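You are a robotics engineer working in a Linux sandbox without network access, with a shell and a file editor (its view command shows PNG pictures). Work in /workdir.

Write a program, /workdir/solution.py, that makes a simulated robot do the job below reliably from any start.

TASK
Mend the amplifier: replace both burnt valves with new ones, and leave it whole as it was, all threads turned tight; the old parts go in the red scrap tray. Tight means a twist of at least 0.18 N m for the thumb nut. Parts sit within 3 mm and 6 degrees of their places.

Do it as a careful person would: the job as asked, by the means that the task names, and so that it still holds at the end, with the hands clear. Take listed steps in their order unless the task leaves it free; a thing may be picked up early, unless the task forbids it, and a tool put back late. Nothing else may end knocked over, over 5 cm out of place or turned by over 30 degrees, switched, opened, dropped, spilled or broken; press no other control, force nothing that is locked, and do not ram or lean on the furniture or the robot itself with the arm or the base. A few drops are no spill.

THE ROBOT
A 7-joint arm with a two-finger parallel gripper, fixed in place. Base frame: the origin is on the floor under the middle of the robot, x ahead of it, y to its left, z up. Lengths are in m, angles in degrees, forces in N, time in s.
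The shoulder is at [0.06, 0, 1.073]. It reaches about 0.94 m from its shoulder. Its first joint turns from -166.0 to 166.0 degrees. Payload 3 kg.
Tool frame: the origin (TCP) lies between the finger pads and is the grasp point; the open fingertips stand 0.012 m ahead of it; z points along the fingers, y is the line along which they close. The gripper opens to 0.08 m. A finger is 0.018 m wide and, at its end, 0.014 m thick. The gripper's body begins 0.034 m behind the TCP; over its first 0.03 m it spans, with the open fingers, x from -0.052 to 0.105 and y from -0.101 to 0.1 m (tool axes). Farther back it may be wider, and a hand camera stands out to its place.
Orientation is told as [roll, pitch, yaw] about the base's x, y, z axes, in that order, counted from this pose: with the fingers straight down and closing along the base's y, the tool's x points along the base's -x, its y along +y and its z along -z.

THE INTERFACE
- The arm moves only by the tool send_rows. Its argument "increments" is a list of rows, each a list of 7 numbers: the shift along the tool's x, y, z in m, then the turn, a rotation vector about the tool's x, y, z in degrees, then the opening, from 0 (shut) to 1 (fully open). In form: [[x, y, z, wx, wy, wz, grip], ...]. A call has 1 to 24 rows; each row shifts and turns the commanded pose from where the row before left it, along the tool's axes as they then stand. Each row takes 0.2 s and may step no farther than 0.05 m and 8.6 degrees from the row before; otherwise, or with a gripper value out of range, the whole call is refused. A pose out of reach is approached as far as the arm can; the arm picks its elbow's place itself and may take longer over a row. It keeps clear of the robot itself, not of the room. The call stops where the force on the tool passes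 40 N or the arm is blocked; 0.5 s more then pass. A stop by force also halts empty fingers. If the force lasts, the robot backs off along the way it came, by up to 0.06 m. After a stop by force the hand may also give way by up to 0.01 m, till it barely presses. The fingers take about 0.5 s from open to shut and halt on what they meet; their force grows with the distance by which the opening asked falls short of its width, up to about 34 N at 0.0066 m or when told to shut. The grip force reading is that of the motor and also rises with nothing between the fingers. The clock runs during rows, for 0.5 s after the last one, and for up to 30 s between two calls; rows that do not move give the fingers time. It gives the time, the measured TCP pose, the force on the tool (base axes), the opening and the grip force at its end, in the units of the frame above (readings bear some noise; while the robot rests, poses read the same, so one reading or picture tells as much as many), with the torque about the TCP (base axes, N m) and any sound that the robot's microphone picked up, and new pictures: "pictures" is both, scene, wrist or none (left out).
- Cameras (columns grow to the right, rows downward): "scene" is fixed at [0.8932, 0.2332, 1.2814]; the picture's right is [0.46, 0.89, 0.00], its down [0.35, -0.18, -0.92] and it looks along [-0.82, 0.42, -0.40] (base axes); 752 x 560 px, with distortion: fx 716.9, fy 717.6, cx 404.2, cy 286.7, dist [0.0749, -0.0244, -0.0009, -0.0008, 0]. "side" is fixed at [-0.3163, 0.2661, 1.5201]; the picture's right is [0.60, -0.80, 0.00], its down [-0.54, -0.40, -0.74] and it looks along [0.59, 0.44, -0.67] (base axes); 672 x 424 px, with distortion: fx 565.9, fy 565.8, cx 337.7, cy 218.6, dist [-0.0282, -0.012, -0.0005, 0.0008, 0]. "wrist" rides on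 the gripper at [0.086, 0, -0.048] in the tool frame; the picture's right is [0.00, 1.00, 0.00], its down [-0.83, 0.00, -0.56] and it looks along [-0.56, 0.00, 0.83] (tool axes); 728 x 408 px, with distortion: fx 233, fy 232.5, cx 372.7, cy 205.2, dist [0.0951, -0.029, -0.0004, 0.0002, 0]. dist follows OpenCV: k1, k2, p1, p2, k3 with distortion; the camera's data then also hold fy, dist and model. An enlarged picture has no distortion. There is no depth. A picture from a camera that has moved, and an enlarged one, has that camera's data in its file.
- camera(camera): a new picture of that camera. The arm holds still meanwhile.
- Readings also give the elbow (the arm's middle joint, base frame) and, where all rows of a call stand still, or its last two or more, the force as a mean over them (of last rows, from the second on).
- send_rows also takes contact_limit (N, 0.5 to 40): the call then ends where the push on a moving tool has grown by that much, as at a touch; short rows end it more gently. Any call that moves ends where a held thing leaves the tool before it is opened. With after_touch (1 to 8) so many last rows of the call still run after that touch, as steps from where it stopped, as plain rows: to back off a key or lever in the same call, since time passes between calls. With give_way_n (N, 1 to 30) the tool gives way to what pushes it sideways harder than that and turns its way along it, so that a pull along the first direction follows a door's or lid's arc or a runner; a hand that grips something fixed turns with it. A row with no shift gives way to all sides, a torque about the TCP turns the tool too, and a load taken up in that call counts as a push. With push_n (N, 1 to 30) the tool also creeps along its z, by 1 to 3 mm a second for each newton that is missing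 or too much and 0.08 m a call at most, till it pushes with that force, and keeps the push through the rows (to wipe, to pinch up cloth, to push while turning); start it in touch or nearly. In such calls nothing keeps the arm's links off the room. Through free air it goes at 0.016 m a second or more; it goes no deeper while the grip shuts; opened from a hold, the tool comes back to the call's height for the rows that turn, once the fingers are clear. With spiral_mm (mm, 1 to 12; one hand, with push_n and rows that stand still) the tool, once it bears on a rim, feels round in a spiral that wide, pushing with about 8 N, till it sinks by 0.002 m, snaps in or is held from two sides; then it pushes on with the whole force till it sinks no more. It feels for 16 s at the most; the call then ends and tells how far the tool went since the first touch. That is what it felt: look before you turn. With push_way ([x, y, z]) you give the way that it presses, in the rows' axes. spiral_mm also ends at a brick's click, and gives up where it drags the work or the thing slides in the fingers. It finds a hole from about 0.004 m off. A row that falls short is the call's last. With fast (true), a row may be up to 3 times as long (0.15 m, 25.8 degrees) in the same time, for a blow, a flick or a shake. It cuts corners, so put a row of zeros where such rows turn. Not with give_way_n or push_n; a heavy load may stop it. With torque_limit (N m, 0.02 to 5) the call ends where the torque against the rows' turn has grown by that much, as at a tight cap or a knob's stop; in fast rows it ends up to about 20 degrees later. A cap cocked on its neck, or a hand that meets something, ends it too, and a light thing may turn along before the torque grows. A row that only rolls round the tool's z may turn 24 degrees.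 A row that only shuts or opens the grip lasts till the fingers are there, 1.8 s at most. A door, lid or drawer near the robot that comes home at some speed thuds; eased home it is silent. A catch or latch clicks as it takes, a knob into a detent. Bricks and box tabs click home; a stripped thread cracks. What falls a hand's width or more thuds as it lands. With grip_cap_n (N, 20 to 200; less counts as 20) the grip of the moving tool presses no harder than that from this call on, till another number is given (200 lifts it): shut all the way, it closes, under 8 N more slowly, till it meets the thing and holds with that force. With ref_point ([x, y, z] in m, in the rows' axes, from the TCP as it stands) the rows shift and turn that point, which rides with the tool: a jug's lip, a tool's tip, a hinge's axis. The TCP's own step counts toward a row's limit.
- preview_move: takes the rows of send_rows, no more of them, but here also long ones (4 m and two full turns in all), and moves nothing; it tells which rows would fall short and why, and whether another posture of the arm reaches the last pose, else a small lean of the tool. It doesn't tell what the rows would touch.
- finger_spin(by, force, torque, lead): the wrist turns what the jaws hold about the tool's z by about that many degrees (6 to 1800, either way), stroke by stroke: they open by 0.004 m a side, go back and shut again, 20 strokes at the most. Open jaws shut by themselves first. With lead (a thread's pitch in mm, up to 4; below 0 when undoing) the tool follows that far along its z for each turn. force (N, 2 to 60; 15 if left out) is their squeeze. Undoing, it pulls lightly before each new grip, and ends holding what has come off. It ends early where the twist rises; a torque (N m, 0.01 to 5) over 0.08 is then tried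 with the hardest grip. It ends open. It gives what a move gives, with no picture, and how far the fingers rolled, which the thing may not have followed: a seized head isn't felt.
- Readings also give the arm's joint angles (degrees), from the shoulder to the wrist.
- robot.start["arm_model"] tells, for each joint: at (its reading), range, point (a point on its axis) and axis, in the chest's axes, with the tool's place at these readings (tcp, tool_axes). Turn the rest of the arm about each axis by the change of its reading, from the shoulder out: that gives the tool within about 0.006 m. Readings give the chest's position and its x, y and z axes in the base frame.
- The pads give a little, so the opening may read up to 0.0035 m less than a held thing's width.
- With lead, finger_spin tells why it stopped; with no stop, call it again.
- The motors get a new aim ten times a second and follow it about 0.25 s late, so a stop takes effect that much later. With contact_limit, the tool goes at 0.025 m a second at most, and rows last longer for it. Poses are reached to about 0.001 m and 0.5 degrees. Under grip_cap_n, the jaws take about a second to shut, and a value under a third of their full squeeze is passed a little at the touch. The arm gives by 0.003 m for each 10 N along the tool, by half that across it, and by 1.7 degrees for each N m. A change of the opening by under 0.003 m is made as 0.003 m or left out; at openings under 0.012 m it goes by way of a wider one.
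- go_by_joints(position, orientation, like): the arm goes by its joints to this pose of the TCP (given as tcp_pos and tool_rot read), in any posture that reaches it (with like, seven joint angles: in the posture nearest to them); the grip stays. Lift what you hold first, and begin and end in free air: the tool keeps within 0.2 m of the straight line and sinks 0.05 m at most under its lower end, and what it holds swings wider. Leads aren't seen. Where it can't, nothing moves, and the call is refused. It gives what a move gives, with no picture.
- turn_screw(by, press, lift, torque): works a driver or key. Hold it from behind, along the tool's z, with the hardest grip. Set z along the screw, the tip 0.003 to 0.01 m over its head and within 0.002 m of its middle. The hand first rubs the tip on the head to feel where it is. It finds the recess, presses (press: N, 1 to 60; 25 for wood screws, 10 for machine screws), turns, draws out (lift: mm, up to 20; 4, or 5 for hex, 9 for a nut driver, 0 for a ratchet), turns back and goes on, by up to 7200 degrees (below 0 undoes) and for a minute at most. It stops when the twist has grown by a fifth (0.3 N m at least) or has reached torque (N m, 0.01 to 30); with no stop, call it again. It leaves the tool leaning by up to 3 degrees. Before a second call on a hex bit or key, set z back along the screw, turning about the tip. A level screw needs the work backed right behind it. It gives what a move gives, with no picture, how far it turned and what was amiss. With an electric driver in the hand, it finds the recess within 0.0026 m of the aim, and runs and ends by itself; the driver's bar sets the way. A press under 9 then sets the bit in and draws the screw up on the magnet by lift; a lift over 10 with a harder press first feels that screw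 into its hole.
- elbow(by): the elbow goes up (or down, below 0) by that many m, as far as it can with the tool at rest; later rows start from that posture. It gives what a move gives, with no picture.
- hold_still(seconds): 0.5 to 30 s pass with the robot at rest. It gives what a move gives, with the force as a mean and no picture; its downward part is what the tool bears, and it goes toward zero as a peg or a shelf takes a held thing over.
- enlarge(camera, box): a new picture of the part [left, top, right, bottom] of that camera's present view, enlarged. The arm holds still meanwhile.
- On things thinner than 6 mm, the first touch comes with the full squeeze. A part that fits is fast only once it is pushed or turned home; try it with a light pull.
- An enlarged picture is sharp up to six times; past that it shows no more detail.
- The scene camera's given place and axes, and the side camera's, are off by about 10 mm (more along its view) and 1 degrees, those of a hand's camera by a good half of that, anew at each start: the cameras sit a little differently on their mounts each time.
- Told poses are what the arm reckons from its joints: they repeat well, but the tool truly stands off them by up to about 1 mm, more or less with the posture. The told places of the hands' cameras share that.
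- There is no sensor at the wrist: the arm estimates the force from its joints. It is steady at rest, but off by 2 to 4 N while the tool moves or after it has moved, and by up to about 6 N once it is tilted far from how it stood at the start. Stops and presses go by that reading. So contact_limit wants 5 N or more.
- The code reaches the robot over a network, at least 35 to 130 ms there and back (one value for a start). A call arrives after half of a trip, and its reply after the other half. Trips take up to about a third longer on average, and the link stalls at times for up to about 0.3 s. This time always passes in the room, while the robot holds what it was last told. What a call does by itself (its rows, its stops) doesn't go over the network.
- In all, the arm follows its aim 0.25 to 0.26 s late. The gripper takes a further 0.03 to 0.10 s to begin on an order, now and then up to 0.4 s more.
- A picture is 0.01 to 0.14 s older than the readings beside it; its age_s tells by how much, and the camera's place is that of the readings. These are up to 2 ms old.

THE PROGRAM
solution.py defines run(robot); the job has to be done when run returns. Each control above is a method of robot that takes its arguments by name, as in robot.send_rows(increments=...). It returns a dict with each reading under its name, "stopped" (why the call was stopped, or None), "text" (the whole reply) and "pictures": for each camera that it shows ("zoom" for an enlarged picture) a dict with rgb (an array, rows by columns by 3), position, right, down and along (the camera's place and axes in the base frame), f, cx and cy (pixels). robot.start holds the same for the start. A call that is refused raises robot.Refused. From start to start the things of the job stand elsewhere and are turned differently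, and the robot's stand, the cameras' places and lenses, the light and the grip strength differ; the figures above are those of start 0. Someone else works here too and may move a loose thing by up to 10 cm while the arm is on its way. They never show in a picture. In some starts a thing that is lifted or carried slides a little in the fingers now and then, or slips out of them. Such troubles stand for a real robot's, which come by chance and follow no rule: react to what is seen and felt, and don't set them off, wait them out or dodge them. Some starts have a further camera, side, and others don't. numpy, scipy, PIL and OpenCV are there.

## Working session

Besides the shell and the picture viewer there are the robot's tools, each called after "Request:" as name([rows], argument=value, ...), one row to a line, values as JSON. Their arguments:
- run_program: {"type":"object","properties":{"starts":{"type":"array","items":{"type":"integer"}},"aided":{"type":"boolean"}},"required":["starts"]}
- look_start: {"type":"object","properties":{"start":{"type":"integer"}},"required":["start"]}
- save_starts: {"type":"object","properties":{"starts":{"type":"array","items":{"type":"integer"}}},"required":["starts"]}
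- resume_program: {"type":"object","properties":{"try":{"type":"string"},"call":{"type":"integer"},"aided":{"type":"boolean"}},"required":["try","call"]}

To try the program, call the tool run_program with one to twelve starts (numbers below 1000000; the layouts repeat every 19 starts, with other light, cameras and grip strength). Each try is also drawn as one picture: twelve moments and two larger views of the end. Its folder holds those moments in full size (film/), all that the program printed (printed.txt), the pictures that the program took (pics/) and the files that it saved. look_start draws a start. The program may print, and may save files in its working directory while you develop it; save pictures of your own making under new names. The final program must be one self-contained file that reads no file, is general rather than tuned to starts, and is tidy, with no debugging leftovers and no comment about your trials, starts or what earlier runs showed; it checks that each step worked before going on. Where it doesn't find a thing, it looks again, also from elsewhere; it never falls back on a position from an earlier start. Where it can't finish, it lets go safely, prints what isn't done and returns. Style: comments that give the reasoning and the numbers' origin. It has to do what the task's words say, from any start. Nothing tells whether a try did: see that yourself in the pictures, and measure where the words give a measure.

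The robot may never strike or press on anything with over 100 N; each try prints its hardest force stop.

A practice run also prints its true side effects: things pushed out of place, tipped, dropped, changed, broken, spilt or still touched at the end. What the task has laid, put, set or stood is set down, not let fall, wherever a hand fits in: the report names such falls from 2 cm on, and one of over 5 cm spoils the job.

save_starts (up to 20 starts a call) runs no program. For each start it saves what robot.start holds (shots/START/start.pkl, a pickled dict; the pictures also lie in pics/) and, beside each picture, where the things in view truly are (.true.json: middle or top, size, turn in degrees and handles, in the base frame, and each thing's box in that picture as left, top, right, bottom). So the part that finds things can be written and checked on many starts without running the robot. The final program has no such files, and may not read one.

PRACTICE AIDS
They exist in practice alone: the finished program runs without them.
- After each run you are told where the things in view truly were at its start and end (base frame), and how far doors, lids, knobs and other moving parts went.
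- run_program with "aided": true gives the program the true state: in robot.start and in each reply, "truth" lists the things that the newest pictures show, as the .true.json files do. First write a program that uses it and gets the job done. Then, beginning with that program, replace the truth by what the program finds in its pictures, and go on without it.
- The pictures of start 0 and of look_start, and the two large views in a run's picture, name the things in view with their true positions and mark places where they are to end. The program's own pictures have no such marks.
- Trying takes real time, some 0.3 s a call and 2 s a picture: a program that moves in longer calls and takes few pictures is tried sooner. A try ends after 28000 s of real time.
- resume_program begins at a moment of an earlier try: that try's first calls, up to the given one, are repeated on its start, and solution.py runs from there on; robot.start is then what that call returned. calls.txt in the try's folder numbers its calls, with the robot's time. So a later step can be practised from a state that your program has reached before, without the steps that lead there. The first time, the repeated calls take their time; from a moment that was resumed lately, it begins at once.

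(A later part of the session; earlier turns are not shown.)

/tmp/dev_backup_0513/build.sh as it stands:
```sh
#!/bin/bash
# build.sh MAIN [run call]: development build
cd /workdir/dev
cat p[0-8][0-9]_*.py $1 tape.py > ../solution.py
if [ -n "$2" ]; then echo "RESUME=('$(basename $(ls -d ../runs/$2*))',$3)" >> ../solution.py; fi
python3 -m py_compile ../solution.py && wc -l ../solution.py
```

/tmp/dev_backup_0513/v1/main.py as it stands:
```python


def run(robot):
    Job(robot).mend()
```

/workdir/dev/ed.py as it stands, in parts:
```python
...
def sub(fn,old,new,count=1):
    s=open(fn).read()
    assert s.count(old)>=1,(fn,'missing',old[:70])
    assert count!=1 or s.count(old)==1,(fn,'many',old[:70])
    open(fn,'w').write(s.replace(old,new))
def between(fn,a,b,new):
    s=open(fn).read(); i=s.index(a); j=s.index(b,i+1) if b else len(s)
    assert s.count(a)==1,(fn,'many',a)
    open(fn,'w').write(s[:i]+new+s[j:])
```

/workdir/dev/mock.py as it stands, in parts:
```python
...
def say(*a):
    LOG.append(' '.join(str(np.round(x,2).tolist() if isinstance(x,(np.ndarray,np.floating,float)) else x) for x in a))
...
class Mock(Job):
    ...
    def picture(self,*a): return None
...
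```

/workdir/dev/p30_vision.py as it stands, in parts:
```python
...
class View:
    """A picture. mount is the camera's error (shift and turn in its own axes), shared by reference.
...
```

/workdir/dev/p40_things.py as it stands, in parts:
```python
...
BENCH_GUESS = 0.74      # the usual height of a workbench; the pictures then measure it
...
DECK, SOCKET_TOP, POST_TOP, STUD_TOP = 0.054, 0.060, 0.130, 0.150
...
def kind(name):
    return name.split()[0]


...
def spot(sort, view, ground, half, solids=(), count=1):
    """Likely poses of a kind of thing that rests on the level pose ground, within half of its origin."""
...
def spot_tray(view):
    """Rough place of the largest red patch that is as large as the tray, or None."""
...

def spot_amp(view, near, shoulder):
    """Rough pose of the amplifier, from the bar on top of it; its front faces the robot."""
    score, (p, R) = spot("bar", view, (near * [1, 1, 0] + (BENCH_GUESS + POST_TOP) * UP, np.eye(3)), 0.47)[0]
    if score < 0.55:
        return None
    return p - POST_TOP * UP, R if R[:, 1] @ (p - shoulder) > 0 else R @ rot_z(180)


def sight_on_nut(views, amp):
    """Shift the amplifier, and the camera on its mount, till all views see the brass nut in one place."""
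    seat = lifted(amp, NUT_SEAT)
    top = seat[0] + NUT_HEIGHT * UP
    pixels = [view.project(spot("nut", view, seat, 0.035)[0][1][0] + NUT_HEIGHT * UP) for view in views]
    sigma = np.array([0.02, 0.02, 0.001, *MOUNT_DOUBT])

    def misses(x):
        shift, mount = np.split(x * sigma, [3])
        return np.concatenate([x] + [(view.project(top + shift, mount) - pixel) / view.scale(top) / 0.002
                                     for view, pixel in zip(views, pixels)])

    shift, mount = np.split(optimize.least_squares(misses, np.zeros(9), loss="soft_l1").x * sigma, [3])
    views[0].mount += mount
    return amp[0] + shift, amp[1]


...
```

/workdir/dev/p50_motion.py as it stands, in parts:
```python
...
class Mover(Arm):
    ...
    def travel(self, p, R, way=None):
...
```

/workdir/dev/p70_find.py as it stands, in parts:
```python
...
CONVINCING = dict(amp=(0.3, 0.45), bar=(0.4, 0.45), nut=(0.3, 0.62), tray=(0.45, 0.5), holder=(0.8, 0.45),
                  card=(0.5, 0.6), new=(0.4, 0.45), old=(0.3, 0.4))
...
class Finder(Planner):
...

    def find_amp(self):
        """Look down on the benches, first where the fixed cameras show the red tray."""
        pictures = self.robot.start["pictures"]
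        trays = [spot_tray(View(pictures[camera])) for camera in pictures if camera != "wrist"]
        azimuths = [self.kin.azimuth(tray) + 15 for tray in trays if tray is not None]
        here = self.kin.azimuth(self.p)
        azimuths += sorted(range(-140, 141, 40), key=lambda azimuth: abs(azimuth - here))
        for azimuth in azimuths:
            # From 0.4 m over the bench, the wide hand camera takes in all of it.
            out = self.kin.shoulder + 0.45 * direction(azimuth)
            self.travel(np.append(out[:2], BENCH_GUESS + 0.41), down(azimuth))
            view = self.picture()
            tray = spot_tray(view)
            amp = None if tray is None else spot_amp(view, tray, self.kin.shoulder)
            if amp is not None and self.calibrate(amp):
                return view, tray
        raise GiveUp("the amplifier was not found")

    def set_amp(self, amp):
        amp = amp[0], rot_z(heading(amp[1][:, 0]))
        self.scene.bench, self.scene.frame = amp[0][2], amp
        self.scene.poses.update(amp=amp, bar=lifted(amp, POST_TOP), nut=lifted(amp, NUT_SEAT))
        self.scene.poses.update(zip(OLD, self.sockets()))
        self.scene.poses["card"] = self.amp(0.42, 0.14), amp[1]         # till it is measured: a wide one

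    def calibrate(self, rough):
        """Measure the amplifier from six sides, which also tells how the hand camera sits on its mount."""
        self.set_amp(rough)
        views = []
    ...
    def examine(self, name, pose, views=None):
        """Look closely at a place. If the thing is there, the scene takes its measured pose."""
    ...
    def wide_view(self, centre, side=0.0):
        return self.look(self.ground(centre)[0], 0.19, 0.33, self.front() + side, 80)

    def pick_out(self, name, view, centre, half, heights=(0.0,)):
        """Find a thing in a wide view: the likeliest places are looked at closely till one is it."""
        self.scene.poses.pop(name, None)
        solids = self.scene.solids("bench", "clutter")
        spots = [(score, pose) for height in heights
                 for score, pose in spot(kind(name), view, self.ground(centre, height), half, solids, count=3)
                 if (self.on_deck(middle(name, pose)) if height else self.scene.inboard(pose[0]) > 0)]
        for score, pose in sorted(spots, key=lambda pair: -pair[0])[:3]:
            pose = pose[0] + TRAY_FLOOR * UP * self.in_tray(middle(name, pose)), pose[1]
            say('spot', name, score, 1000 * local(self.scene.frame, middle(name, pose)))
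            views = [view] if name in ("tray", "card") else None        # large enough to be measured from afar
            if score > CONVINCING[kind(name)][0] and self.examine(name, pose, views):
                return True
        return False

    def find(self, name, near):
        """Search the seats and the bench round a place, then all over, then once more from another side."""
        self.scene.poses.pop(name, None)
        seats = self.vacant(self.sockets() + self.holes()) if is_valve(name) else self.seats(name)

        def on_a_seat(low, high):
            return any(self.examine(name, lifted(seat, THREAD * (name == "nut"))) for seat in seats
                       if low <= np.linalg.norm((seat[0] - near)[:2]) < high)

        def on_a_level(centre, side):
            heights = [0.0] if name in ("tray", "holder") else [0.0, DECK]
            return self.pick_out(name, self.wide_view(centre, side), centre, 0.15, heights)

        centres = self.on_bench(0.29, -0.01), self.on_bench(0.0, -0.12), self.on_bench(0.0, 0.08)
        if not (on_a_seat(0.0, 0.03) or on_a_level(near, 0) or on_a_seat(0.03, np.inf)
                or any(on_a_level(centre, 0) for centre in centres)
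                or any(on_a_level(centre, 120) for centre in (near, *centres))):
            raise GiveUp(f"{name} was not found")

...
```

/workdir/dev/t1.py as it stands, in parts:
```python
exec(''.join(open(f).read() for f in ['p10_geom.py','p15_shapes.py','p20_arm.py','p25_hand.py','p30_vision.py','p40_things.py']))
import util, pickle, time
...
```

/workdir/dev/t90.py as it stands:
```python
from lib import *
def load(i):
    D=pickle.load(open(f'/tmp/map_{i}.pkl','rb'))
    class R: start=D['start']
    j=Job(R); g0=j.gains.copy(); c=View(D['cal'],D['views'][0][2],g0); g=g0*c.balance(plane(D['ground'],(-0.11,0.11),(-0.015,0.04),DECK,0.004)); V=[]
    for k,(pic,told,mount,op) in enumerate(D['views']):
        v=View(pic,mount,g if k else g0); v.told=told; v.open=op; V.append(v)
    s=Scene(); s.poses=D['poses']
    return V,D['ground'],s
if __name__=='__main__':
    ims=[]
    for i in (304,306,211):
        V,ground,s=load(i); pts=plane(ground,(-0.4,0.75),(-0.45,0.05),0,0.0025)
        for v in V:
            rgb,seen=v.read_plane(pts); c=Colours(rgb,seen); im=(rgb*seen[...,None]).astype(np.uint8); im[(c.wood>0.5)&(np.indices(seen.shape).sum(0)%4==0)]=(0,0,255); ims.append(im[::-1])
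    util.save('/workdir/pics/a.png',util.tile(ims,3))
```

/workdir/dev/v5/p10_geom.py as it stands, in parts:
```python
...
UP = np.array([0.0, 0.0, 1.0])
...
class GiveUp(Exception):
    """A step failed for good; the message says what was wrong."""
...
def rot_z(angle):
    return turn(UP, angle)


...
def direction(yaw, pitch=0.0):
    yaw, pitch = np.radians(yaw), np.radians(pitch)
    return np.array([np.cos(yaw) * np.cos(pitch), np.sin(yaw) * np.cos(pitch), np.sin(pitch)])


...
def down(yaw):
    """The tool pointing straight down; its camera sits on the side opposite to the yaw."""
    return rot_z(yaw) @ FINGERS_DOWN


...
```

```bash
cd /workdir/dev; cat > /tmp/e.py <<'E'
from ed import *
between('p70_find.py','    def find_amp(self):','    def set_amp(','''    def find_amp(self):
        """Look down on the benches, first where the fixed cameras show the red tray, then all round."""
        pictures = self.robot.start["pictures"]
        trays = [spot_tray(View(pictures[camera])) for camera in pictures if camera != "wrist"]
        azimuths = [self.kin.azimuth(tray) + 15 for tray in trays if tray is not None]
        azimuths += [*np.arange(azimuths[-1] + 40 if azimuths else self.kin.azimuth(self.p), 141, 40),
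                     *range(120, -141, -40)]
        doubtful = []
        for azimuth in azimuths:
            # From 0.4 m over the bench, the wide hand camera takes in all of it.
            out = self.kin.shoulder + 0.45 * direction(azimuth)
            with contextlib.suppress(NoRoom):
                self.travel(np.append(out[:2], BENCH_GUESS + 0.41), down(azimuth))
            view = self.picture()
            tray = spot_tray(view)
            if tray is not None:
                score, amp = spot_amp(view, tray, self.kin.shoulder)
                say('amp?', azimuth, score)
                if score < 0.6:
                    doubtful.append((score, amp, view, tray))
                elif self.calibrate(amp):
                    return view, tray
        for score, amp, view, tray in sorted(doubtful, key=lambda sight: -sight[0])[:2]:
            if score > CONVINCING["bar"][0] and self.calibrate(amp):
                return view, tray
        raise GiveUp("the amplifier was not found")

''')
between('p40_things.py','def spot_amp(','def sight_on_nut(','''def spot_amp(view, near, shoulder):
    """Score and rough pose of the amplifier, from the bar on top of it; its front faces the robot."""
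    score, (p, R) = spot("bar", view, (near * [1, 1, 0] + (BENCH_GUESS + POST_TOP) * UP, np.eye(3)), 0.47)[0]
    return score, (p - POST_TOP * UP, R if R[:, 1] @ (p - shoulder) > 0 else R @ rot_z(180))


''')
sub('p70_find.py','''    def pick_out(self, name, view, centre, half, heights=(0.0,)):
        """Find a thing in a wide view: the likeliest places are looked at closely till one is it."""''','''    def pick_out(self, name, view, centre, half, heights=(0.0,), strictness=1.0):
        """Find a thing in a wide view: the likeliest places are looked at closely till one is it."""''')
sub('p70_find.py','if score > CONVINCING[kind(name)][0] and self.examine(name, pose, views):','if score > strictness * CONVINCING[kind(name)][0] and self.examine(name, pose, views):')
sub('p70_find.py','''        """Search the seats and the bench round a place, then all over, then once more from another side."""''','''        """Search the seats and the bench round a place, then all over, then less choosily from another side."""''')
sub('p70_find.py','''        def on_a_level(centre, side):
            heights = [0.0] if name in ("tray", "holder") else [0.0, DECK]
            return self.pick_out(name, self.wide_view(centre, side), centre, 0.15, heights)
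''','''        def on_a_level(centre, side=0, strictness=1.0):
            heights = [0.0] if name in ("tray", "holder") else [0.0, DECK]
            return self.pick_out(name, self.wide_view(centre, side), centre, 0.15, heights, strictness)
''')
sub('p70_find.py','''        if not (on_a_seat(0.0, 0.03) or on_a_level(near, 0) or on_a_seat(0.03, np.inf)
                or any(on_a_level(centre, 0) for centre in centres)
                or any(on_a_level(centre, 120) for centre in (near, *centres))):''','''        if not (on_a_seat(0.0, 0.03) or on_a_level(near) or on_a_seat(0.03, np.inf) or any(map(on_a_level, centres))
                or any(on_a_level(centre, 120, 0.6) for centre in (near, *centres))):''')
E
PYTHONPATH=. python3 /tmp/e.py; sed -i 's/ims=\[\]/ims=[]/' t90.py; time ./mk mock.py $(seq 0 18) | sed 's/>nut c0 L0//g; s/>bar c[0-9] L0//g; s/ z44//g' | sort -n
```

```text
0 OK 31s 152calls   >old0 c4 L29 >old1 c4 L29 >new0 c7 L1 end (75,-145) >new0 c3 L21 >new0 c3 L9 >new1 c13 L32 end ! (75,-145) >new1 c3 L21 >new1 c3 L19  
1 OK 86s 181calls   >old0 c4 L29 >old1 c4 L39 B11/83 >new1 c3 L1 (90,-144) >new1 c3 L21 >new1 c3 L9 >holder c13 L7 ! (-14,-129) >holder c5 L0 (255,5) >new0 c18 L30 ! (120,-130) >new0 c6 L21 B-10/26 >new0 c3 L9   >holder c3 L0 (253,51)
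2 OK 33s 149calls   >old0 c3 L39 >old1 c4 L29 MISS1 >new1 c7 L1 end (105,-145) >new1 c4 L21 >new1 c3 L9 >new0 c13 L28 ! (105,-145) >new0 c5 L21 B-12/21 >new0 c5 L0 z49  
3 OK 33s 153calls   B39/9 >old0 c4 L39 >old1 c6 L29 B8/52 >new1 c8 L1 (105,-130) B55/7 >new1 c5 L21 B-23/32 >new1 c3 L19 >new0 c15 L21 end ! (90,-129) B22/6 >new0 c5 L21 B7/32 >new0 c3 L19  B9/39 
4 OK 30s 149calls   >old0 c4 L39 >old1 c5 L29 z50 >new0 c10 L6 (120,-115) >new0 c6 L21 B-10/23 >new0 c3 L19 >new1 c13 L16 end (105,-100) >new1 c6 L21 B-5/23 >new1 c4 L9  
5 OK 33s 152calls   >old0 c4 L29 >old1 c4 L19 >new0 c6 L1 (90,-115) >new0 c7 L21 B-4/17 >new0 c2 L19 >new1 c9 L1 end (74,-130) >new1 c6 L21 B-18/17 >new1 c3 L9  FAST21 
6 OK 56s 154calls   >old0 c4 L39 >old1 c5 L19 >new1 c7 L1 (90,-115) >new1 c6 L21 B-20/60 >new1 c2 L19 >new0 c8 L1 end (105,-145) B19/5 >new0 c6 L21 B-24/60 OVER1 BYJOINTS >new0 c3 L9  
7 OK 15s 111calls   >old0 c4 L39 >old1 c5 L19 >new1 c2 L19 >new0 c8 L11 B6/33 >new0 c3 L19  
8 OK 36s 154calls   >old0 c3 L39 z50 >old1 c4 L29 >new0 c3 L1 (90,-144) >new0 c3 L21 B10/20 >new0 c3 L9 >new1 c7 L12 (90,-144) >new1 c3 L21 B10/20 >new1 c3 L19  
9 OK 35s 151calls   >old0 c4 L39 >old1 c4 L19 >new1 c6 L1 (104,-130) >new1 c8 L21 B-21/38 MISS6 FAST20 >new1 c2 L19 >new0 c9 L1 end (74,-130) >new0 c6 L21 B-18/58 >new0 c3 L9  
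10 OK 37s 149calls   >old0 c4 L39 >old1 c5 L19 >new1 c3 L1 (74,-130) >new1 c3 L21 B10/66 >new1 c3 L19 >new0 c10 L1 end (74,-130) >new0 c3 L21 B10/66 >new0 c3 L9  
11 OK 52s 150calls   >old0 c4 L39 >old1 c4 L19 >new1 c3 L12 (75,-130) >new1 c5 L21 B8/26 >new1 c3 L19 >new0 c4 L6 (75,-130) >new0 c5 L21 B8/26 >new0 c3 L9  
12 OK 60s 170calls   B39/8 >old0 c4 L29 MISS1 >old1 c4 L19 >new1 c8 L1 end (90,-145) B48/8 >new1 c6 L21 B-23/15 FAST21 >new1 c3 L19 >holder c5 L0 ! (270,5) >new0 c12 L8 end ! (105,-115) >new0 c5 L21 B-20/56 >new0 c3 L19  B8/39  >holder c0 L0 (275,51)
13 OK 45s 148calls   >old0 c4 L39 >old1 c5 L19 >new1 c11 L1 end (75,-144) B21/3 >new1 c7 L11 B-6/27 >new1 c3 L9 >new0 c12 L10 end (75,-144) B53/4 >new0 c6 L11 B-6/48 >new0 c3 L19  
14 OK 30s 149calls   >old0 c4 L39 z50 >old1 c5 L29 z50 >new0 c6 L1 end (75,-144) >new0 c4 L21 B9/30 >new0 c2 L19 >new1 c12 L23 end (75,-144) >new1 c4 L21 B9/30 >new1 c3 L9  
15 OK 51s 172calls   >old0 c4 L39 >old1 c5 L19 z50 >new1 c8 L8 end (90,-145) >new1 c5 L21 B0/40 >new1 c2 L9 >holder c7 L14 (345,5) >new0 c6 L12 (90,-130) >new0 c3 L21 >new0 c3 L9   >holder c0 L0 (237,22)
16 OK 37s 147calls   >old0 c4 L29 >old1 c5 L29 B10/54 >new1 c5 L1 (90,-130) >new1 c5 L21 B-20/40 >new1 c2 L19 >new0 c7 L1 end (90,-145) >new0 c5 L21 B-20/40 >new0 c3 L9  
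17 OK 34s 152calls   B35/11 >old0 c4 L39 >old1 c5 L19 >new0 c13 L8 end (105,-144) B16/0 >new0 c9 L21 B-22/36 >new0 c3 L9 >new1 c12 L1 end (105,-144) B25/0 >new1 c8 L11 B-13/36 MISS3 >new1 c5 L9  B11/35 
18 OK 38s 150calls   >old0 c3 L39 >old1 c5 L29 z50 >new1 c2 L11 (105,-144) >new1 c5 L21 >new1 c3 L9 >new0 c11 L24 end ! (105,-144) >new0 c5 L21 >new0 c3 L9  
real	6m34.617s
user	12m33.826s
sys	0m13.590s
```

```bash
cd /workdir/dev; cat t81.py; ./build.sh main.py; python3 t81.py 2>&1 | tail -40
```

```text
from lib import *
import os
for d in sorted(glob.glob('/workdir/runs/0*')):
    if not os.path.exists(d+'/tape.pkl'): continue
    run=os.path.basename(d)
    if int(run[:3])<17: continue
    t=read_tape(run); last=None
    for n,(name,k,r) in enumerate(t):
        if not isinstance(r,dict) or 'tcp_pos' not in r or name in('camera','enlarge'): continue
        txt=r.get('text','')
        heard=[l for l in txt.split('\n') if 'heard' in l and ('thud' in l or 'crash' in l or 'clat' in l)]
        if 'left the tool' in (r.get('stopped') or '') or heard:
            zs=[]
            if name=='send_rows' and last:
                p,R=tool_pose(last)
                for row in k['increments']:
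                    p=p+R@row[:3]; R=R@from_rotvec(row[3:6]); zs.append(p[2])
            print(run,n,'t',r['time'],r.get('stopped'),heard,'o',last['opening'],'->',r['opening'],'rows',len(zs),'zmax',np.round(max(zs or [0]),3),'from',np.round(last['tcp_pos'],2),'at',np.round(r['tcp_pos'],3))
        last=r
2649 ../solution.py
026_start8 112 t 397.9 stopped in row 4: the held thing left the tool; the commanded pose is now the measured one [] o 0.0272 -> 0.0 rows 4 zmax 0.802 from [0.75 0.32 0.76] at [0.75  0.321 0.802]
026_start8 182 t 553.9 None ['heard: thud'] o 0.0274 -> 0.0344 rows 6 zmax 0.919 from [0.74 0.39 0.85] at [0.679 0.356 0.919]
026_start8 277 t 743.6 None ['heard: thud'] o 0.0276 -> 0.0346 rows 17 zmax 0.869 from [0.8  0.36 0.81] at [0.472 0.388 0.868]
026_start8 294 t 781.9 stopped in row 5: the held thing left the tool; the commanded pose is now the measured one [] o 0.0276 -> 0.0 rows 21 zmax 0.859 from [0.51 0.39 0.8 ] at [0.531 0.391 0.833]
030_start5 178 t 487.7 None ['heard: thud, thud'] o 0.0234 -> 0.0323 rows 15 zmax 0.934 from [-0.01  0.61  0.8 ] at [0.077 0.643 0.935]
031_start0 178 t 467.1 None ['heard: thud'] o 0.0252 -> 0.0322 rows 15 zmax 0.934 from [0.01 0.57 0.8 ] at [0.05  0.659 0.934]
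031_start1 149 t 481.8 None ['heard: thud'] o 0.0235 -> 0.0317 rows 15 zmax 0.933 from [0.45 0.43 0.8 ] at [0.536 0.466 0.932]
031_start1 209 t 580.9 None ['heard: thud'] o 0.0251 -> 0.0319 rows 4 zmax 0.894 from [0.5  0.42 0.91] at [0.472 0.425 0.847]
031_start1 250 t 651.5 None ['heard: thud'] o 0.0308 -> 0.0378 rows 9 zmax 0.928 from [0.36 0.43 0.8 ] at [0.389 0.435 0.928]
031_start1 286 t 708.4 None ['heard: thud'] o 0.0235 -> 0.0317 rows 15 zmax 0.933 from [0.48 0.42 0.8 ] at [0.545 0.464 0.932]
031_start1 318 t 766.4 None ['heard: thud'] o 0.0251 -> 0.0321 rows 9 zmax 0.925 from [0.45 0.43 0.8 ] at [0.485 0.444 0.924]
031_start3 89 t 329.7 stopped in row 5: the held thing left the tool; the commanded pose is now the measured one ['heard: thud'] o 0.0308 -> 0.0 rows 19 zmax 0.929 from [0.38 0.31 0.8 ] at [0.385 0.308 0.893]
031_start3 121 t 377.7 stopped in row 6: the held thing left the tool; the commanded pose is now the measured one ['heard: thud'] o 0.0251 -> 0.0 rows 17 zmax 0.938 from [0.34 0.39 0.8 ] at [0.352 0.396 0.922]
031_start3 134 t 398.9 None ['heard: thud'] o 0.0242 -> 0.0322 rows 15 zmax 0.934 from [0.34 0.39 0.8 ] at [0.431 0.431 0.935]
031_start3 187 t 479.2 None ['heard: thud'] o 0.0306 -> 0.0375 rows 3 zmax 0.901 from [0.4  0.39 0.91] at [0.396 0.368 0.885]
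031_start4 129 t 389.8 stopped in row 3: the held thing left the tool; the commanded pose is now the measured one ['heard: thud, thud, thud'] o 0.023 -> 0.0 rows 11 zmax 1.14 from [0.47 0.46 0.9 ] at [0.476 0.476 0.959]
031_start6 177 t 494.8 None ['heard: thud'] o 0.0251 -> 0.0315 rows 15 zmax 0.935 from [0.13 0.53 0.8 ] at [0.224 0.576 0.934]
031_start6 222 t 580.8 stopped in row 4: the held thing left the tool; the commanded pose is now the measured one [] o 0.0232 -> 0.0 rows 4 zmax 0.809 from [0.13 0.51 0.76] at [0.134 0.514 0.809]
031_start6 235 t 607.4 stopped in row 12: the held thing left the tool; the commanded pose is now the measured one [] o 0.0232 -> 0.0 rows 24 zmax 0.87 from [0.13 0.51 0.81] at [0.127 0.524 0.87 ]
031_start7 154 t 409.5 stopped in row 6: the held thing left the tool; the commanded pose is now the measured one [] o 0.0231 -> 0.0 rows 13 zmax 0.906 from [0.21 0.4  0.91] at [0.233 0.376 0.9  ]
031_start9 175 t 468.9 None ['heard: thud, thud'] o 0.025 -> 0.0319 rows 15 zmax 0.934 from [-0.01  0.61  0.8 ] at [0.076 0.643 0.935]
031_start9 176 t 469.9 None ['heard: thud, thud'] o 0.0319 -> 0.0 rows 1 zmax 0.935 from [0.08 0.64 0.93] at [0.076 0.643 0.935]
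032_start1 162 t 754.5 None ['heard: thud'] o 0.0235 -> 0.0326 rows 5 zmax 0.894 from [0.5  0.42 0.91] at [0.458 0.426 0.818]
032_start1 236 t 876.9 None ['heard: thud'] o 0.0251 -> 0.0321 rows 7 zmax 0.896 from [0.5  0.42 0.91] at [0.449 0.428 0.799]
033_start1 162 t 754.5 None ['heard: thud'] o 0.0235 -> 0.0326 rows 5 zmax 0.894 from [0.5  0.42 0.91] at [0.458 0.426 0.818]
033_start1 236 t 876.9 None ['heard: thud'] o 0.0251 -> 0.0321 rows 7 zmax 0.896 from [0.5  0.42 0.91] at [0.449 0.428 0.799]
033_start1 339 t 1095.7 None ['heard: thud'] o 0.0308 -> 0.0378 rows 6 zmax 0.944 from [0.36 0.43 0.8 ] at [0.362 0.429 0.946]
033_start1 413 t 1221.5 None ['heard: thud'] o 0.0308 -> 0.0378 rows 2 zmax 0.897 from [0.5  0.42 0.91] at [0.464 0.422 0.886]
035_start200 62 t 291.9 stopped in row 24: the held thing left the tool; the commanded pose is now the measured one ['heard: thud'] o 0.0252 -> 0.0 rows 24 zmax 0.913 from [0.6  0.34 0.91] at [0.578 0.373 0.881]
035_start202 61 t 286.4 stopped in row 22: the held thing left the tool; the commanded pose is now the measured one ['heard: thud'] o 0.0251 -> 0.0 rows 24 zmax 0.913 from [0.43 0.35 0.91] at [0.394 0.355 0.882]
035_start202 220 t 660.2 stopped in row 4: the held thing left the tool; the commanded pose is now the measured one [] o 0.0274 -> 0.0 rows 4 zmax 0.804 from [0.44 0.22 0.76] at [0.442 0.221 0.8  ]
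035_start209 81 t 349.7 stopped in row 5: the held thing left the tool; the commanded pose is now the measured one ['heard: thud'] o 0.0308 -> 0.0 rows 5 zmax 0.909 from [0.06 0.68 0.91] at [0.062 0.606 0.909]
035_start209 202 t 630.4 stopped in row 4: the held thing left the tool; the commanded pose is now the measured one [] o 0.0736 -> 0.0 rows 4 zmax 0.809 from [0.38 0.8  0.76] at [0.378 0.805 0.807]
036_start211 241 t 667.9 stopped in row 4: the held thing left the tool; the commanded pose is now the measured one [] o 0.0306 -> 0.0 rows 4 zmax 0.799 from [0.63 0.09 0.75] at [0.628 0.09  0.797]
036_start211 254 t 686.9 stopped in row 4: the held thing left the tool; the commanded pose is now the measured one [] o 0.0306 -> 0.0 rows 22 zmax 0.929 from [0.63 0.09 0.8 ] at [0.627 0.091 0.871]
039_start304 196 t 571.8 stopped in row 22: the held thing left the tool; the commanded pose is now the measured one [] o 0.0736 -> 0.0067 rows 22 zmax 0.87 from [0.38 0.81 0.81] at [0.147 0.506 0.805]
039_start304 197 t 572.7 None ['heard: crash'] o 0.0067 -> 0.017 rows 1 zmax 0.805 from [0.15 0.51 0.8 ] at [0.147 0.506 0.805]
039_start306 254 t 735.1 stopped in row 4: the held thing left the tool; the commanded pose is now the measured one [] o 0.0307 -> 0.0 rows 4 zmax 0.798 from [0.63 0.09 0.75] at [0.626 0.092 0.798]
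039_start309 61 t 285.1 stopped in row 1: the held thing left the tool; the commanded pose is now the measured one ['heard: thud'] o 0.0252 -> 0.0 rows 14 zmax 0.883 from [0.01 0.6  0.88] at [0.007 0.602 0.883]
039_start311 69 t 321.2 stopped in row 4: the held thing left the tool; the commanded pose is now the measured one [] o 0.0309 -> 0.0 rows 4 zmax 0.909 from [0.31 0.51 0.91] at [0.261 0.459 0.909]
```

Request:
run_program(starts=[304,308,310])

```text
start 304: the program ran to its end; ended at 1069 s after 361 calls; force stops 0; side effects: none; picture: runs/043_start304/film.png
truly, at the start (base frame, m): retainer bar middle [0.06, 0.685, 0.874], turned 0.0 degrees; power valve middle [0.316, 0.687, 0.755], turned 76.0 degrees; power valve middle [0.37, 0.802, 0.755], turned 82.0 degrees; thumb nut middle [0.06, 0.685, 0.885], turned 0.0 degrees; burnt valve middle [0.022, 0.685, 0.829], turned 0.0 degrees; burnt valve middle [0.098, 0.685, 0.829], turned 0.0 degrees; red scrap tray top [0.327, 0.574, 0.744], turned 173.0 degrees; scrap tray middle [0.327, 0.574, 0.756], turned -7.0 degrees; switch washer middle [0.504, 0.536, 0.756], turned 0.0 degrees
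truly, at the end (base frame, m): retainer bar middle [0.06, 0.685, 0.874], turned 0.0 degrees; power valve middle [0.098, 0.685, 0.829], turned 0.0 degrees; power valve middle [0.022, 0.685, 0.829], turned 1.0 degrees; thumb nut middle [0.06, 0.685, 0.885], turned -34.0 degrees; burnt valve middle [0.368, 0.572, 0.76], turned -9.0 degrees; burnt valve middle [0.285, 0.583, 0.76], turned 39.0 degrees; red scrap tray top [0.327, 0.574, 0.744], turned 173.0 degrees; scrap tray middle [0.327, 0.574, 0.756], turned -7.0 degrees; valve holder middle [0.347, 0.735, 0.752], turned 0.0 degrees; switch washer middle [0.504, 0.536, 0.756], turned 0.0 degrees; small pickup ring middle [0.55, 0.587, 0.757], turned 90.0 degrees; switch nut middle [0.556, 0.536, 0.758], turned 0.0 degrees; large pickup ring middle [0.55, 0.655, 0.757], turned 90.0 degrees; parts board middle [0.55, 0.667, 0.749], turned 0.0 degrees; amplifier chassis middle [0.06, 0.72, 0.815], turned 0.0 degrees; bridge pickup middle [0.55, 0.725, 0.761], turned 90.0 degrees
nut: holder met something on its way down
new 1: it slipped out of the fingers
The amplifier is mended.

start 308: the program ran to its end; ended at 712 s after 252 calls; force stops 0; side effects: none; picture: runs/043_start308/film.png
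truly, at the start (base frame, m): retainer bar middle [0.527, 0.513, 0.874], turned -45.0 degrees; power valve middle [0.433, 0.475, 0.755], turned 170.0 degrees; power valve middle [0.83, 0.349, 0.755], turned -147.0 degrees; thumb nut middle [0.527, 0.513, 0.885], turned -45.0 degrees; burnt valve middle [0.5, 0.54, 0.829], turned -45.0 degrees; burnt valve middle [0.554, 0.486, 0.829], turned -45.0 degrees; red scrap tray top [0.628, 0.25, 0.744], turned 141.0 degrees
truly, at the end (base frame, m): retainer bar middle [0.424, 0.367, 0.744], turned -45.0 degrees; power valve middle [0.5, 0.54, 0.829], turned -45.0 degrees; power valve middle [0.742, 0.446, 0.756], turned -53.0 degrees; thumb nut middle [0.371, 0.463, 0.747], turned -141.0 degrees; burnt valve middle [0.658, 0.223, 0.76], turned -41.0 degrees; burnt valve middle [0.598, 0.276, 0.76], turned -37.0 degrees; red scrap tray top [0.628, 0.25, 0.744], turned 141.0 degrees; valve holder middle [0.758, 0.354, 0.752], turned -45.0 degrees; leaflet middle [0.731, 0.624, 0.882], turned -45.0 degrees; amplifier chassis middle [0.551, 0.537, 0.815], turned -45.0 degrees; scrap tray middle [0.628, 0.25, 0.756], turned -39.0 degrees; bridge pickup middle [0.902, 0.194, 0.761], turned 45.0 degrees; neck pickup middle [0.947, 0.24, 0.761], turned 45.0 degrees; large pickup ring middle [0.852, 0.145, 0.757], turned 45.0 degrees; parts board middle [0.861, 0.153, 0.749], turned -45.0 degrees; switch washer middle [0.735, 0.093, 0.756], turned -45.0 degrees
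new 0: it slipped out of the fingers
new 0: it slipped out of the fingers
Giving up: the hand has no room for the next step.
Not done: new 0 is not plugged in; the bar is not on; the nut is not back on tight

start 310: the program ran to its end; ended at 959 s after 425 calls; force stops 0; side effects: none; picture: runs/043_start310/film.png
truly, at the start (base frame, m): retainer bar middle [0.244, 0.583, 0.874], turned -45.0 degrees; power valve middle [0.444, 0.376, 0.755], turned -141.0 degrees; power valve middle [0.6, 0.408, 0.755], turned 115.0 degrees; thumb nut middle [0.244, 0.583, 0.885], turned -45.0 degrees; burnt valve middle [0.217, 0.61, 0.829], turned -45.0 degrees; burnt valve middle [0.271, 0.556, 0.829], turned -45.0 degrees; red scrap tray top [0.372, 0.292, 0.744], turned 137.0 degrees; switch nut middle [0.489, 0.127, 0.758], turned -45.0 degrees; switch washer middle [0.453, 0.164, 0.756], turned -45.0 degrees; switch tip middle [0.52, 0.096, 0.756], turned -45.0 degrees; small pickup ring middle [0.521, 0.168, 0.757], turned 45.0 degrees; large pickup ring middle [0.569, 0.216, 0.757], turned 45.0 degrees; parts board middle [0.578, 0.224, 0.749], turned -45.0 degrees; scrap tray middle [0.372, 0.292, 0.756], turned -43.0 degrees; bridge pickup middle [0.619, 0.265, 0.761], turned 45.0 degrees
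truly, at the end (base frame, m): retainer bar middle [0.265, 0.38, 0.744], turned -106.0 degrees; power valve middle [0.452, 0.45, 0.793], turned 0.0 degrees; power valve middle [0.217, 0.61, 0.829], turned -45.0 degrees; thumb nut middle [0.131, 0.535, 0.747], turned -146.0 degrees; burnt valve middle [0.338, 0.281, 0.76], turned -142.0 degrees; burnt valve middle [0.378, 0.24, 0.766], turned 94.0 degrees; red scrap tray top [0.366, 0.281, 0.744], turned 133.0 degrees; leaflet middle [0.474, 0.671, 0.882], turned -45.0 degrees; amplifier chassis middle [0.269, 0.608, 0.815], turned -45.0 degrees; valve holder middle [0.475, 0.426, 0.752], turned -45.0 degrees; duster middle [0.081, 0.925, 0.757], its own corners [[-0.007, 0.92, 0.741], [0.026, 0.859, 0.75], [0.175, 0.992, 0.741], [0.06, 1.007, 0.742]], 26% lying open; scrap tray middle [0.366, 0.281, 0.756], turned -47.0 degrees
amp: new 1 does not snap into its socket
holder: new 1 does not go into it
holder: new 1 does not go into it
Giving up: new 1 was not found.
Not done: new 1 is not plugged in; the bar is not on; the nut is not back on tight
```

```bash
cd /workdir/dev; cat lg; W=170 ./lg 043_start308 150 260 | tail -90
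```

```text
#!/bin/bash
# lg RUN [from] [to] : compact log (notes, stops and unusual replies only); ALL=1 for everything
f=$(ls -d /workdir/runs/$1*/log.txt | head -1)
awk -v a=${2:-0} -v b=${3:-99999} -v all=${ALL:-0} '/^#/{n=substr($1,2)+0} n>=a&&n<=b{ if(all||$0!~/^#/||$0!~/(\] *$|enlarge|camera)/) print ($0~/^#/?"":"@" n " ") $0}' $f | sed -e 's/, /,/g' | cut -c1-${W:-230}
@150 examine new 1 0.6921 [239.4296,52.4769,52.7932] 150.0225
@152 mark 0.8169 1.0388 103 120 [239.6156,52.7657,23.7645]
@152 PLAN new 1 2.4328 [0.0,0.0,44.0] [0.1228,0.1228,-0.9848] 28.6 goal [-38.0,-0.0,89.0]
@154 confirm new 1 0.6639 [-0.1315,-0.2541,-0.0241] 0.0
@155 lower [-0.3307,-0.7571,-1.4335]
@160 confirm amp 0.9541 [0.1885,0.0019,-0.0421] -0.0849
#161 send_r 23r contact=6.0 t486 [0.4998,0.539,0.8434] [0,10,90] F [1,0,3] Tz -0.06 o 0.0274 39 q [55,46,-4,82,-4,60,-35] stopped in row 23: TOUCH
@161 lower [0.0595,-0.4275,-0.493]
#168 send_r 1r t491 [0.4998,0.5387,0.8423] [0,10,90] F [-5,-8,25] Tz -0.12 o 0.0274 39 q [55,46,-4,82,-4,60,-35]  heard: snap
@168 pushed 0.014 [0.4998,0.5387,0.8423] [-5.2,-8.4,25.4] True
@171 PLAN new 0 13.6116 [-8.4383,9.3563,37.7722] [0.988,0.0419,-0.1487] 74.1202 goal [120.0,-115.4997,15.6762]
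@173 confirm new 0 0.8033 [0.1794,0.6919,-0.0354] -0.3557
@174 lower [-1.6155,0.6396,0.2251]
#179 send_r 24r contact=6.0 t519 [0.5296,0.3329,0.7637] [-11,0,120] F [0,0,2] Tz 0.15 o 0.0733 39 q [32,35,2,126,-10,9,-76] stopped in row 22: TOUCH
@179 lower [-0.5531,-0.1331,0.0038]
@187 examine new 0 0.6495 [110.3839,-115.5198,15.3952] -89.8339
@187 PLAN new 0 6.3202 [-4.6985,0.0,50.7101] [0.9397,0.0,-0.342] 28.6 goal [240.8963,51.2908,52.8035]
@190 confirm new 0 0.4575 [0.1981,-0.0678,-0.0119] 0.1425
@191 lower [0.5499,0.8845,0.3941]
#193 send_r 4r t547 [0.5075,0.3386,0.8024] [0,-22,46] F [0,1,-1] Tz -0.13 o 0.0 28 q [30,29,11,135,30,-6,-37] stopped in row 4: the held thing left the tool
@193 MISHAP new 0: it slipped out of the fingers
@196 spot new 0 0.9307 [122.1951,-115.7438,16.0]
@202 examine new 0 0.7693 [124.5047,-121.7826,15.7331] -84.7492
@202 PLAN new 0 6.3075 [-4.6985,0.0,50.7101] [0.9397,0.0,-0.342] 28.6 goal [240.8963,51.2908,52.8035]
@205 confirm new 0 0.466 [-0.0874,0.3611,-0.0131] 0.0396
@206 lower [0.0538,0.7331,0.0056]
#212 send_r 23r contact=6.0 t597 [0.7351,0.3727,0.8145] [0,70,-75] F [-2,-1,0] Tz -0.04 o 0.0278 39 q [11,70,8,59,68,74,54] stopped in row 21: TOUCH
@212 lower [0.5511,-1.425,0.0921]
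@218 examine holder 0.9099 [275.3942,50.9642,7.971] -179.6613
@222 examine new 0 0.7014 [242.6263,50.6308,52.72] 150.0346
@224 mark 0.8136 1.0249 89 120 [242.5988,50.6324,23.6853]
@224 PLAN new 0 2.781 [0.0,0.0,44.0] [-0.1228,-0.1228,-0.9848] 28.6 goal [38.0,0.0,89.0]
@226 confirm new 0 0.7056 [-0.1233,0.2482,-0.0477] 0.0
@227 lower [0.4727,-0.2354,-1.2306]
#230 send_r 14r t623 [0.7071,0.3939,0.9209] [0,-10,64] F [1,1,1] Tz -0.24 o 0.0 30 q [34,42,-4,81,11,49,-40] stopped in row 5: the held thing left the tool
@230 MISHAP new 0: it slipped out of the fingers
@233 spot new 0 0.9536 [174.5944,112.7467,16.0]
@239 examine new 0 0.7279 [173.6718,105.3975,15.6236] -95.2689
@239 DRAGS new 0 40 8 16.0443 [13.2212,13.6087,14.6568]
@239 DRAG new 0 [179.0311,102.1583,43.2814] [0.0,0.6428,-0.766] [20.0,0.0,0.0] 0.0
#242 send_r 22r contact=6.0 t666 [0.7259,0.4577,0.7844] [0,40,-90] F [0,0,0] Tz 0.14 o 0.0 30 q [32,65,-3,65,59,44,79] stopped in row 21: TOUCH
@242 lower [0.3988,-0.6662,1.2256]
@251 examine new 0 0.7461 [198.8959,105.1046,15.3222] -97.3194
@251 DRAGS new 0 40 5 12.5 [12.5,13.9235,14.9684]
@251 GIVEUP the hand has no room for the next step Traceback (most recent call last):
@251   File "solution.py",line 2588,in run
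@251     job.mend()
@251     ~~~~~~~~^^
@251   File "solution.py",line 2561,in mend
@251     self.advance(steps)
@251     ~~~~~~~~~~~~^^^^^^^
@251   File "solution.py",line 2539,in advance
@251     raise GiveUp("the hand has no room for the next step")
@251 <run_path>.GiveUp: the hand has no room for the next step
@251 
```

View /workdir/runs/043_start308/film.png

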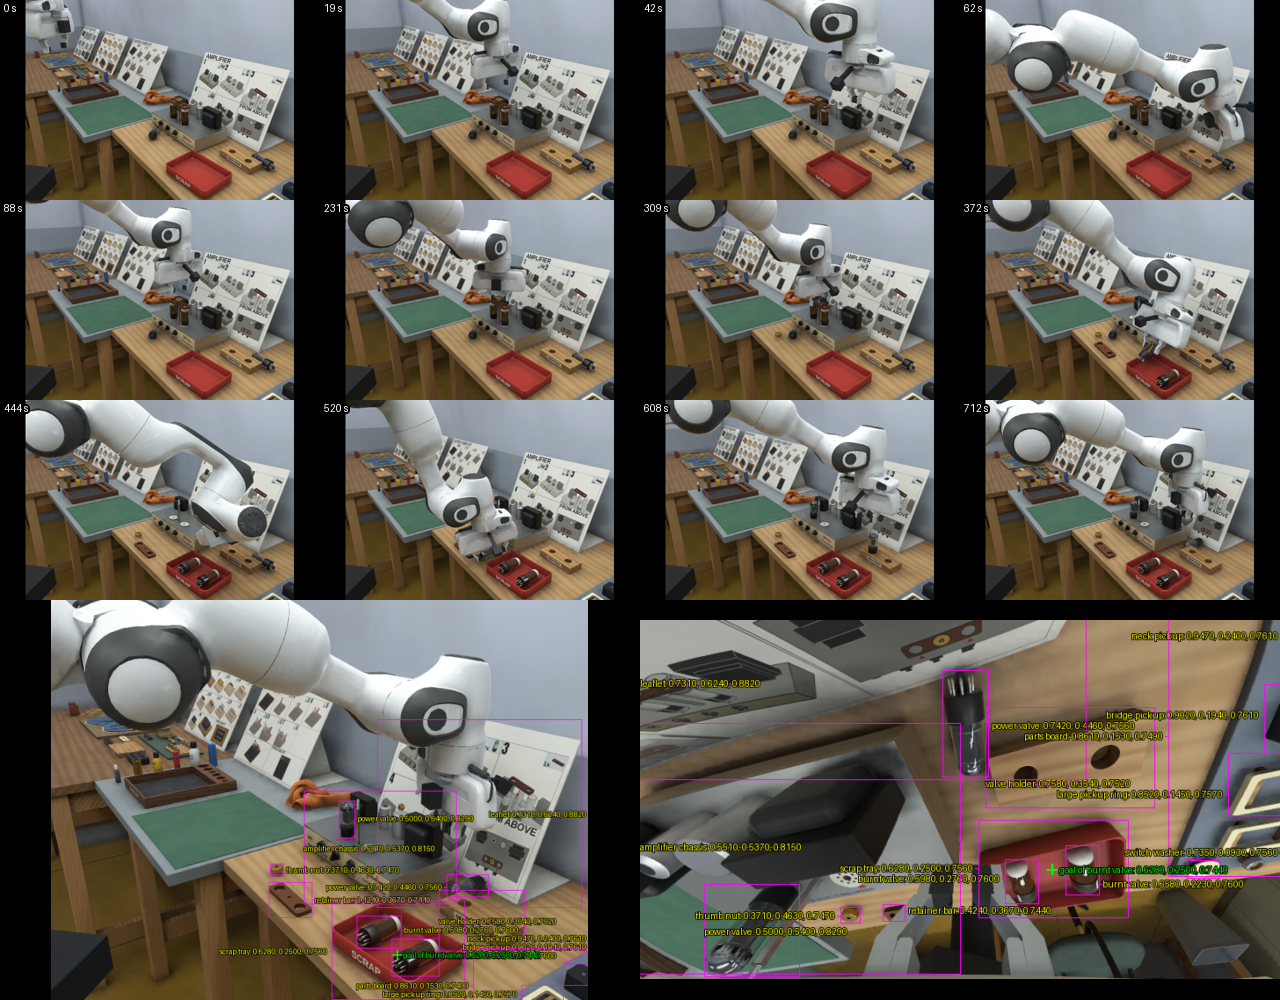

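```bash
cd /workdir/dev; W=190 ./lg 043_start310 150 345 | tail -110
```

```text
@150 examine new 0 0.5535 [242.8426,52.3477,53.0901] 179.9647
@152 mark 0.8259 1.1008 78 120 [242.6194,52.5502,24.0836]
@152 PLAN new 0 2.2956 [0.0,0.0,44.0] [0.2418,0.2418,-0.9397] 28.6 goal [-38.0,0.0,89.0]
@154 confirm new 0 0.6074 [-0.2388,-0.2675,0.0083] -0.0
@155 lower [-0.6996,0.0858,0.7395]
@160 confirm amp 0.8962 [0.0466,-0.1383,0.0757] -0.0207
#161 send_r 22r contact=6.0 t497 [0.2168,0.6111,0.858] [0,20,90] F [-1,-1,-3] Tz 0.3 o 0.0275 31 q [96,43,-24,89,12,71,-20] stopped in row 15: TOUCH
@161 lower [0.1614,0.352,14.6313]
#163 send_r 13r contact=6.0 t500 [0.2172,0.6104,0.848] [0,20,90] F [1,-2,-3] Tz 0.18 o 0.0275 31 q [95,44,-23,89,12,70,-20] stopped in row 10: TOUCH
@163 lower [0.5614,-0.348,4.6313]
#165 send_r 9r contact=6.0 t502 [0.2167,0.6101,0.8482] [0,20,90] F [0,-4,-1] Tz 0.28 o 0.0275 31 q [95,43,-23,90,11,69,-20] stopped in row 5: TOUCH
@165 lower [0.0614,-0.648,4.8313]
#172 send_r 1r t508 [0.2172,0.6107,0.844] [0,19,90] F [0,-14,24] Tz 0.32 o 0.0275 31 q [95,44,-22,90,11,68,-20]  heard: snap
@172 pushed 0.014 [0.2172,0.6107,0.844] [-0.2,-14.3,24.0] True
@175 PLAN new 1 10.251 [-3.0,8.9066,36.6625] [1.0,-0.0,0.0] 74.1202 goal [-119.3005,-144.4835,15.6762]
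@177 confirm new 1 0.4843 [-0.077,-0.815,-0.0008] 0.1156
@178 lower [-0.412,0.3023,-0.5287]
#184 send_r 24r contact=6.0 t538 [0.0683,0.5599,0.757] [-2,0,177] F [-1,0,1] Tz 0.17 o 0.0737 31 q [99,35,-8,124,14,21,-98] stopped in row 21: TOUCH
@184 lower [0.7019,-0.9756,-0.7756]
@192 examine new 1 0.7354 [-117.7862,-144.0386,15.389] -29.5554
@192 PLAN new 1 5.6514 [-1.8794,0.0,49.684] [0.9397,0.0,-0.342] 28.6 goal [242.1901,51.9198,53.0635]
@195 confirm new 1 0.5036 [0.152,0.3071,-0.0111] -0.0403
@196 lower [-1.0319,0.472,-0.2146]
#202 send_r 22r contact=6.0 t582 [0.4521,0.4481,0.8112] [0,70,-45] F [-1,0,1] Tz 0.35 o 0.0275 31 q [56,52,-30,100,85,96,29] stopped in row 22: TOUCH
@202 lower [-0.7069,0.0904,-1.9162]
@209 examine holder 0.8512 [275.8821,52.2038,8.1039] 179.9606
@213 examine new 1 0.5762 [241.439,52.1759,53.0325] 179.9998
@215 mark 0.8104 1.099 78 120 [241.3562,52.4825,24.0268]
@215 PLAN new 1 2.7101 [0.0,0.0,44.0] [-0.1228,-0.1228,-0.9848] 28.6 goal [38.0,-0.0,89.0]
@217 confirm new 1 0.5895 [0.1447,-0.372,-0.0253] -0.0
@218 lower [0.2628,0.5481,0.4298]
@223 confirm amp 0.9817 [0.7096,-0.2549,0.0366] -0.0321
#224 send_r 23r contact=6.0 t614 [0.2703,0.5572,0.8727] [0,-10,90] F [-1,0,2] Tz 0.17 o 0.027 31 q [70,22,0,124,8,25,-28] stopped in row 10: TOUCH
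@224 lower [-0.0795,0.1913,29.3313]
#226 send_r 19r contact=6.0 t617 [0.2704,0.5573,0.8728] [0,-10,90] F [0,0,1] Tz 0.12 o 0.027 31 q [69,22,0,124,8,25,-28] stopped in row 6: TOUCH
@226 lower [0.0205,0.2913,29.4313]
@226 MISHAP amp: new 1 does not snap into its socket
@231 amp again 0.9094 [0.1094,0.1709,0.1696] [0.0017,0.0019,-0.0125]
#234 send_r 23r contact=6.0 t630 [0.499,0.401,0.8353] [0,-10,90] F [-1,0,0] Tz 0.21 o 0.027 31 q [46,27,-3,122,21,26,-66] stopped in row 10: TOUCH
@234 lower [-0.5292,-0.6528,27.8303]
#236 send_r 18r contact=6.0 t632 [0.4996,0.4021,0.8352] [0,-10,90] F [-2,0,0] Tz 0.14 o 0.027 31 q [46,27,-4,122,20,26,-65] stopped in row 6: TOUCH
@236 lower [0.0708,0.4472,27.7303]
@236 MISHAP holder: new 1 does not go into it
@241 examine holder 0.9904 [275.6852,52.4478,7.8589] -179.9301
#244 send_r 23r contact=6.0 t644 [0.4508,0.4506,0.8351] [0,-10,120] F [0,0,1] Tz 0.29 o 0.027 31 q [45,28,3,119,16,31,-86] stopped in row 11: TOUCH
@244 lower [-0.6656,0.5644,27.8701]
#246 send_r 18r contact=6.0 t647 [0.4513,0.4509,0.8355] [0,-10,120] F [0,0,2] Tz 0.23 o 0.027 31 q [45,28,3,119,16,31,-86] stopped in row 5: TOUCH
@246 lower [-0.1656,0.8644,28.2701]
@246 MISHAP holder: new 1 does not go into it
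@251 examine holder 0.9854 [275.5333,52.4936,7.9023] -179.9514
#254 send_r 24r contact=6.0 t669 [0.5358,0.42,0.8482] [0,0,45] F [0,1,-1] Tz 0.24 o 0.027 31 q [51,32,-10,108,9,40,-10] stopped in row 24: TOUCH
@254 lower [-0.2,0.1,96.8313]
#256 send_r 24r contact=6.0 t671 [0.5357,0.4205,0.8478] [0,0,45] F [0,0,1] Tz 0.24 o 0.027 31 q [51,32,-10,108,8,40,-9] stopped in row 6: TOUCH
@256 lower [-0.3,0.6,96.4313]
@262 examine new 1 0.2534 [326.2738,81.5919,93.6597] -135.513
@264 spot new 1 0.6314 [325.0677,131.4569,16.0]
@270 examine new 1 0.6546 [323.9385,124.7187,15.6316] 87.102
@270 PLAN new 1 9.0611 [-2.0,0.0,10.0] [1.0,0.0,-0.0] 32.0 goal [29.4835,-145.6995,15.6762]
@272 confirm new 1 0.534 [-0.1562,0.0909,-0.0281] 0.1572
@273 lower [0.0015,-0.2788,0.0993]
#279 send_r 24r contact=6.0 t718 [0.1667,0.4778,0.7582] [0,2,-105] F [-1,0,-1] Tz 0.19 o 0.0305 31 q [60,29,13,137,-26,14,-158] stopped in row 21: TOUCH
@279 lower [0.4699,-0.478,0.4933]
@287 examine new 1 0.7033 [30.6383,-145.6076,15.6393] -59.6796
@287 PLAN new 1 7.1655 [-1.8794,0.0,40.684] [0.9397,0.0,-0.342] 28.6 goal [241.5366,52.4621,52.9048]
@290 confirm new 1 0.5437 [0.2885,0.3673,0.0114] -0.0508
@291 lower [0.3821,0.8385,-0.0769]
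#297 send_r 23r contact=6.0 t762 [0.4527,0.4483,0.8021] [0,70,-45] F [-1,1,0] Tz 0.44 o 0.0272 31 q [56,53,-29,99,85,96,29] stopped in row 23: TOUCH
@297 lower [-0.0298,-0.5569,-1.8574]
@304 examine holder 0.8674 [275.9275,52.187,7.9043] 179.7135
@308 examine new 1 0.4404 [239.5681,58.8183,52.9053] -179.9514
@312 examine new 1 0.4443 [239.4248,58.7068,52.8895] 179.7135
@314 spot new 1 0.3462 [138.5053,91.3032,70.0]
@314 spot new 1 0.2289 [138.5209,66.3235,70.0]
@314 spot new 1 0.0279 [135.4132,148.4556,16.0]
@318 examine new 1 0.1678 [26.7282,4.8246,88.9847] -90.0
@322 examine new 1 0.1666 [304.5494,50.3952,52.8946] 179.7135
@324 spot new 1 0.5237 [122.7489,64.0814,70.0]
@330 examine new 1 0.1992 [106.2135,87.8173,73.5112] 168.4934
@330 spot new 1 0.079 [266.7178,-158.036,20.0]
@330 spot new 1 0.0784 [251.0706,-153.9771,20.0]
@334 spot new 1 0.5783 [44.7178,149.964,16.0]
@341 examine new 1 0.2151 [32.6114,150.2864,19.5494] -41.4049
@341 spot new 1 0.5694 [-50.9294,152.0229,16.0]
```

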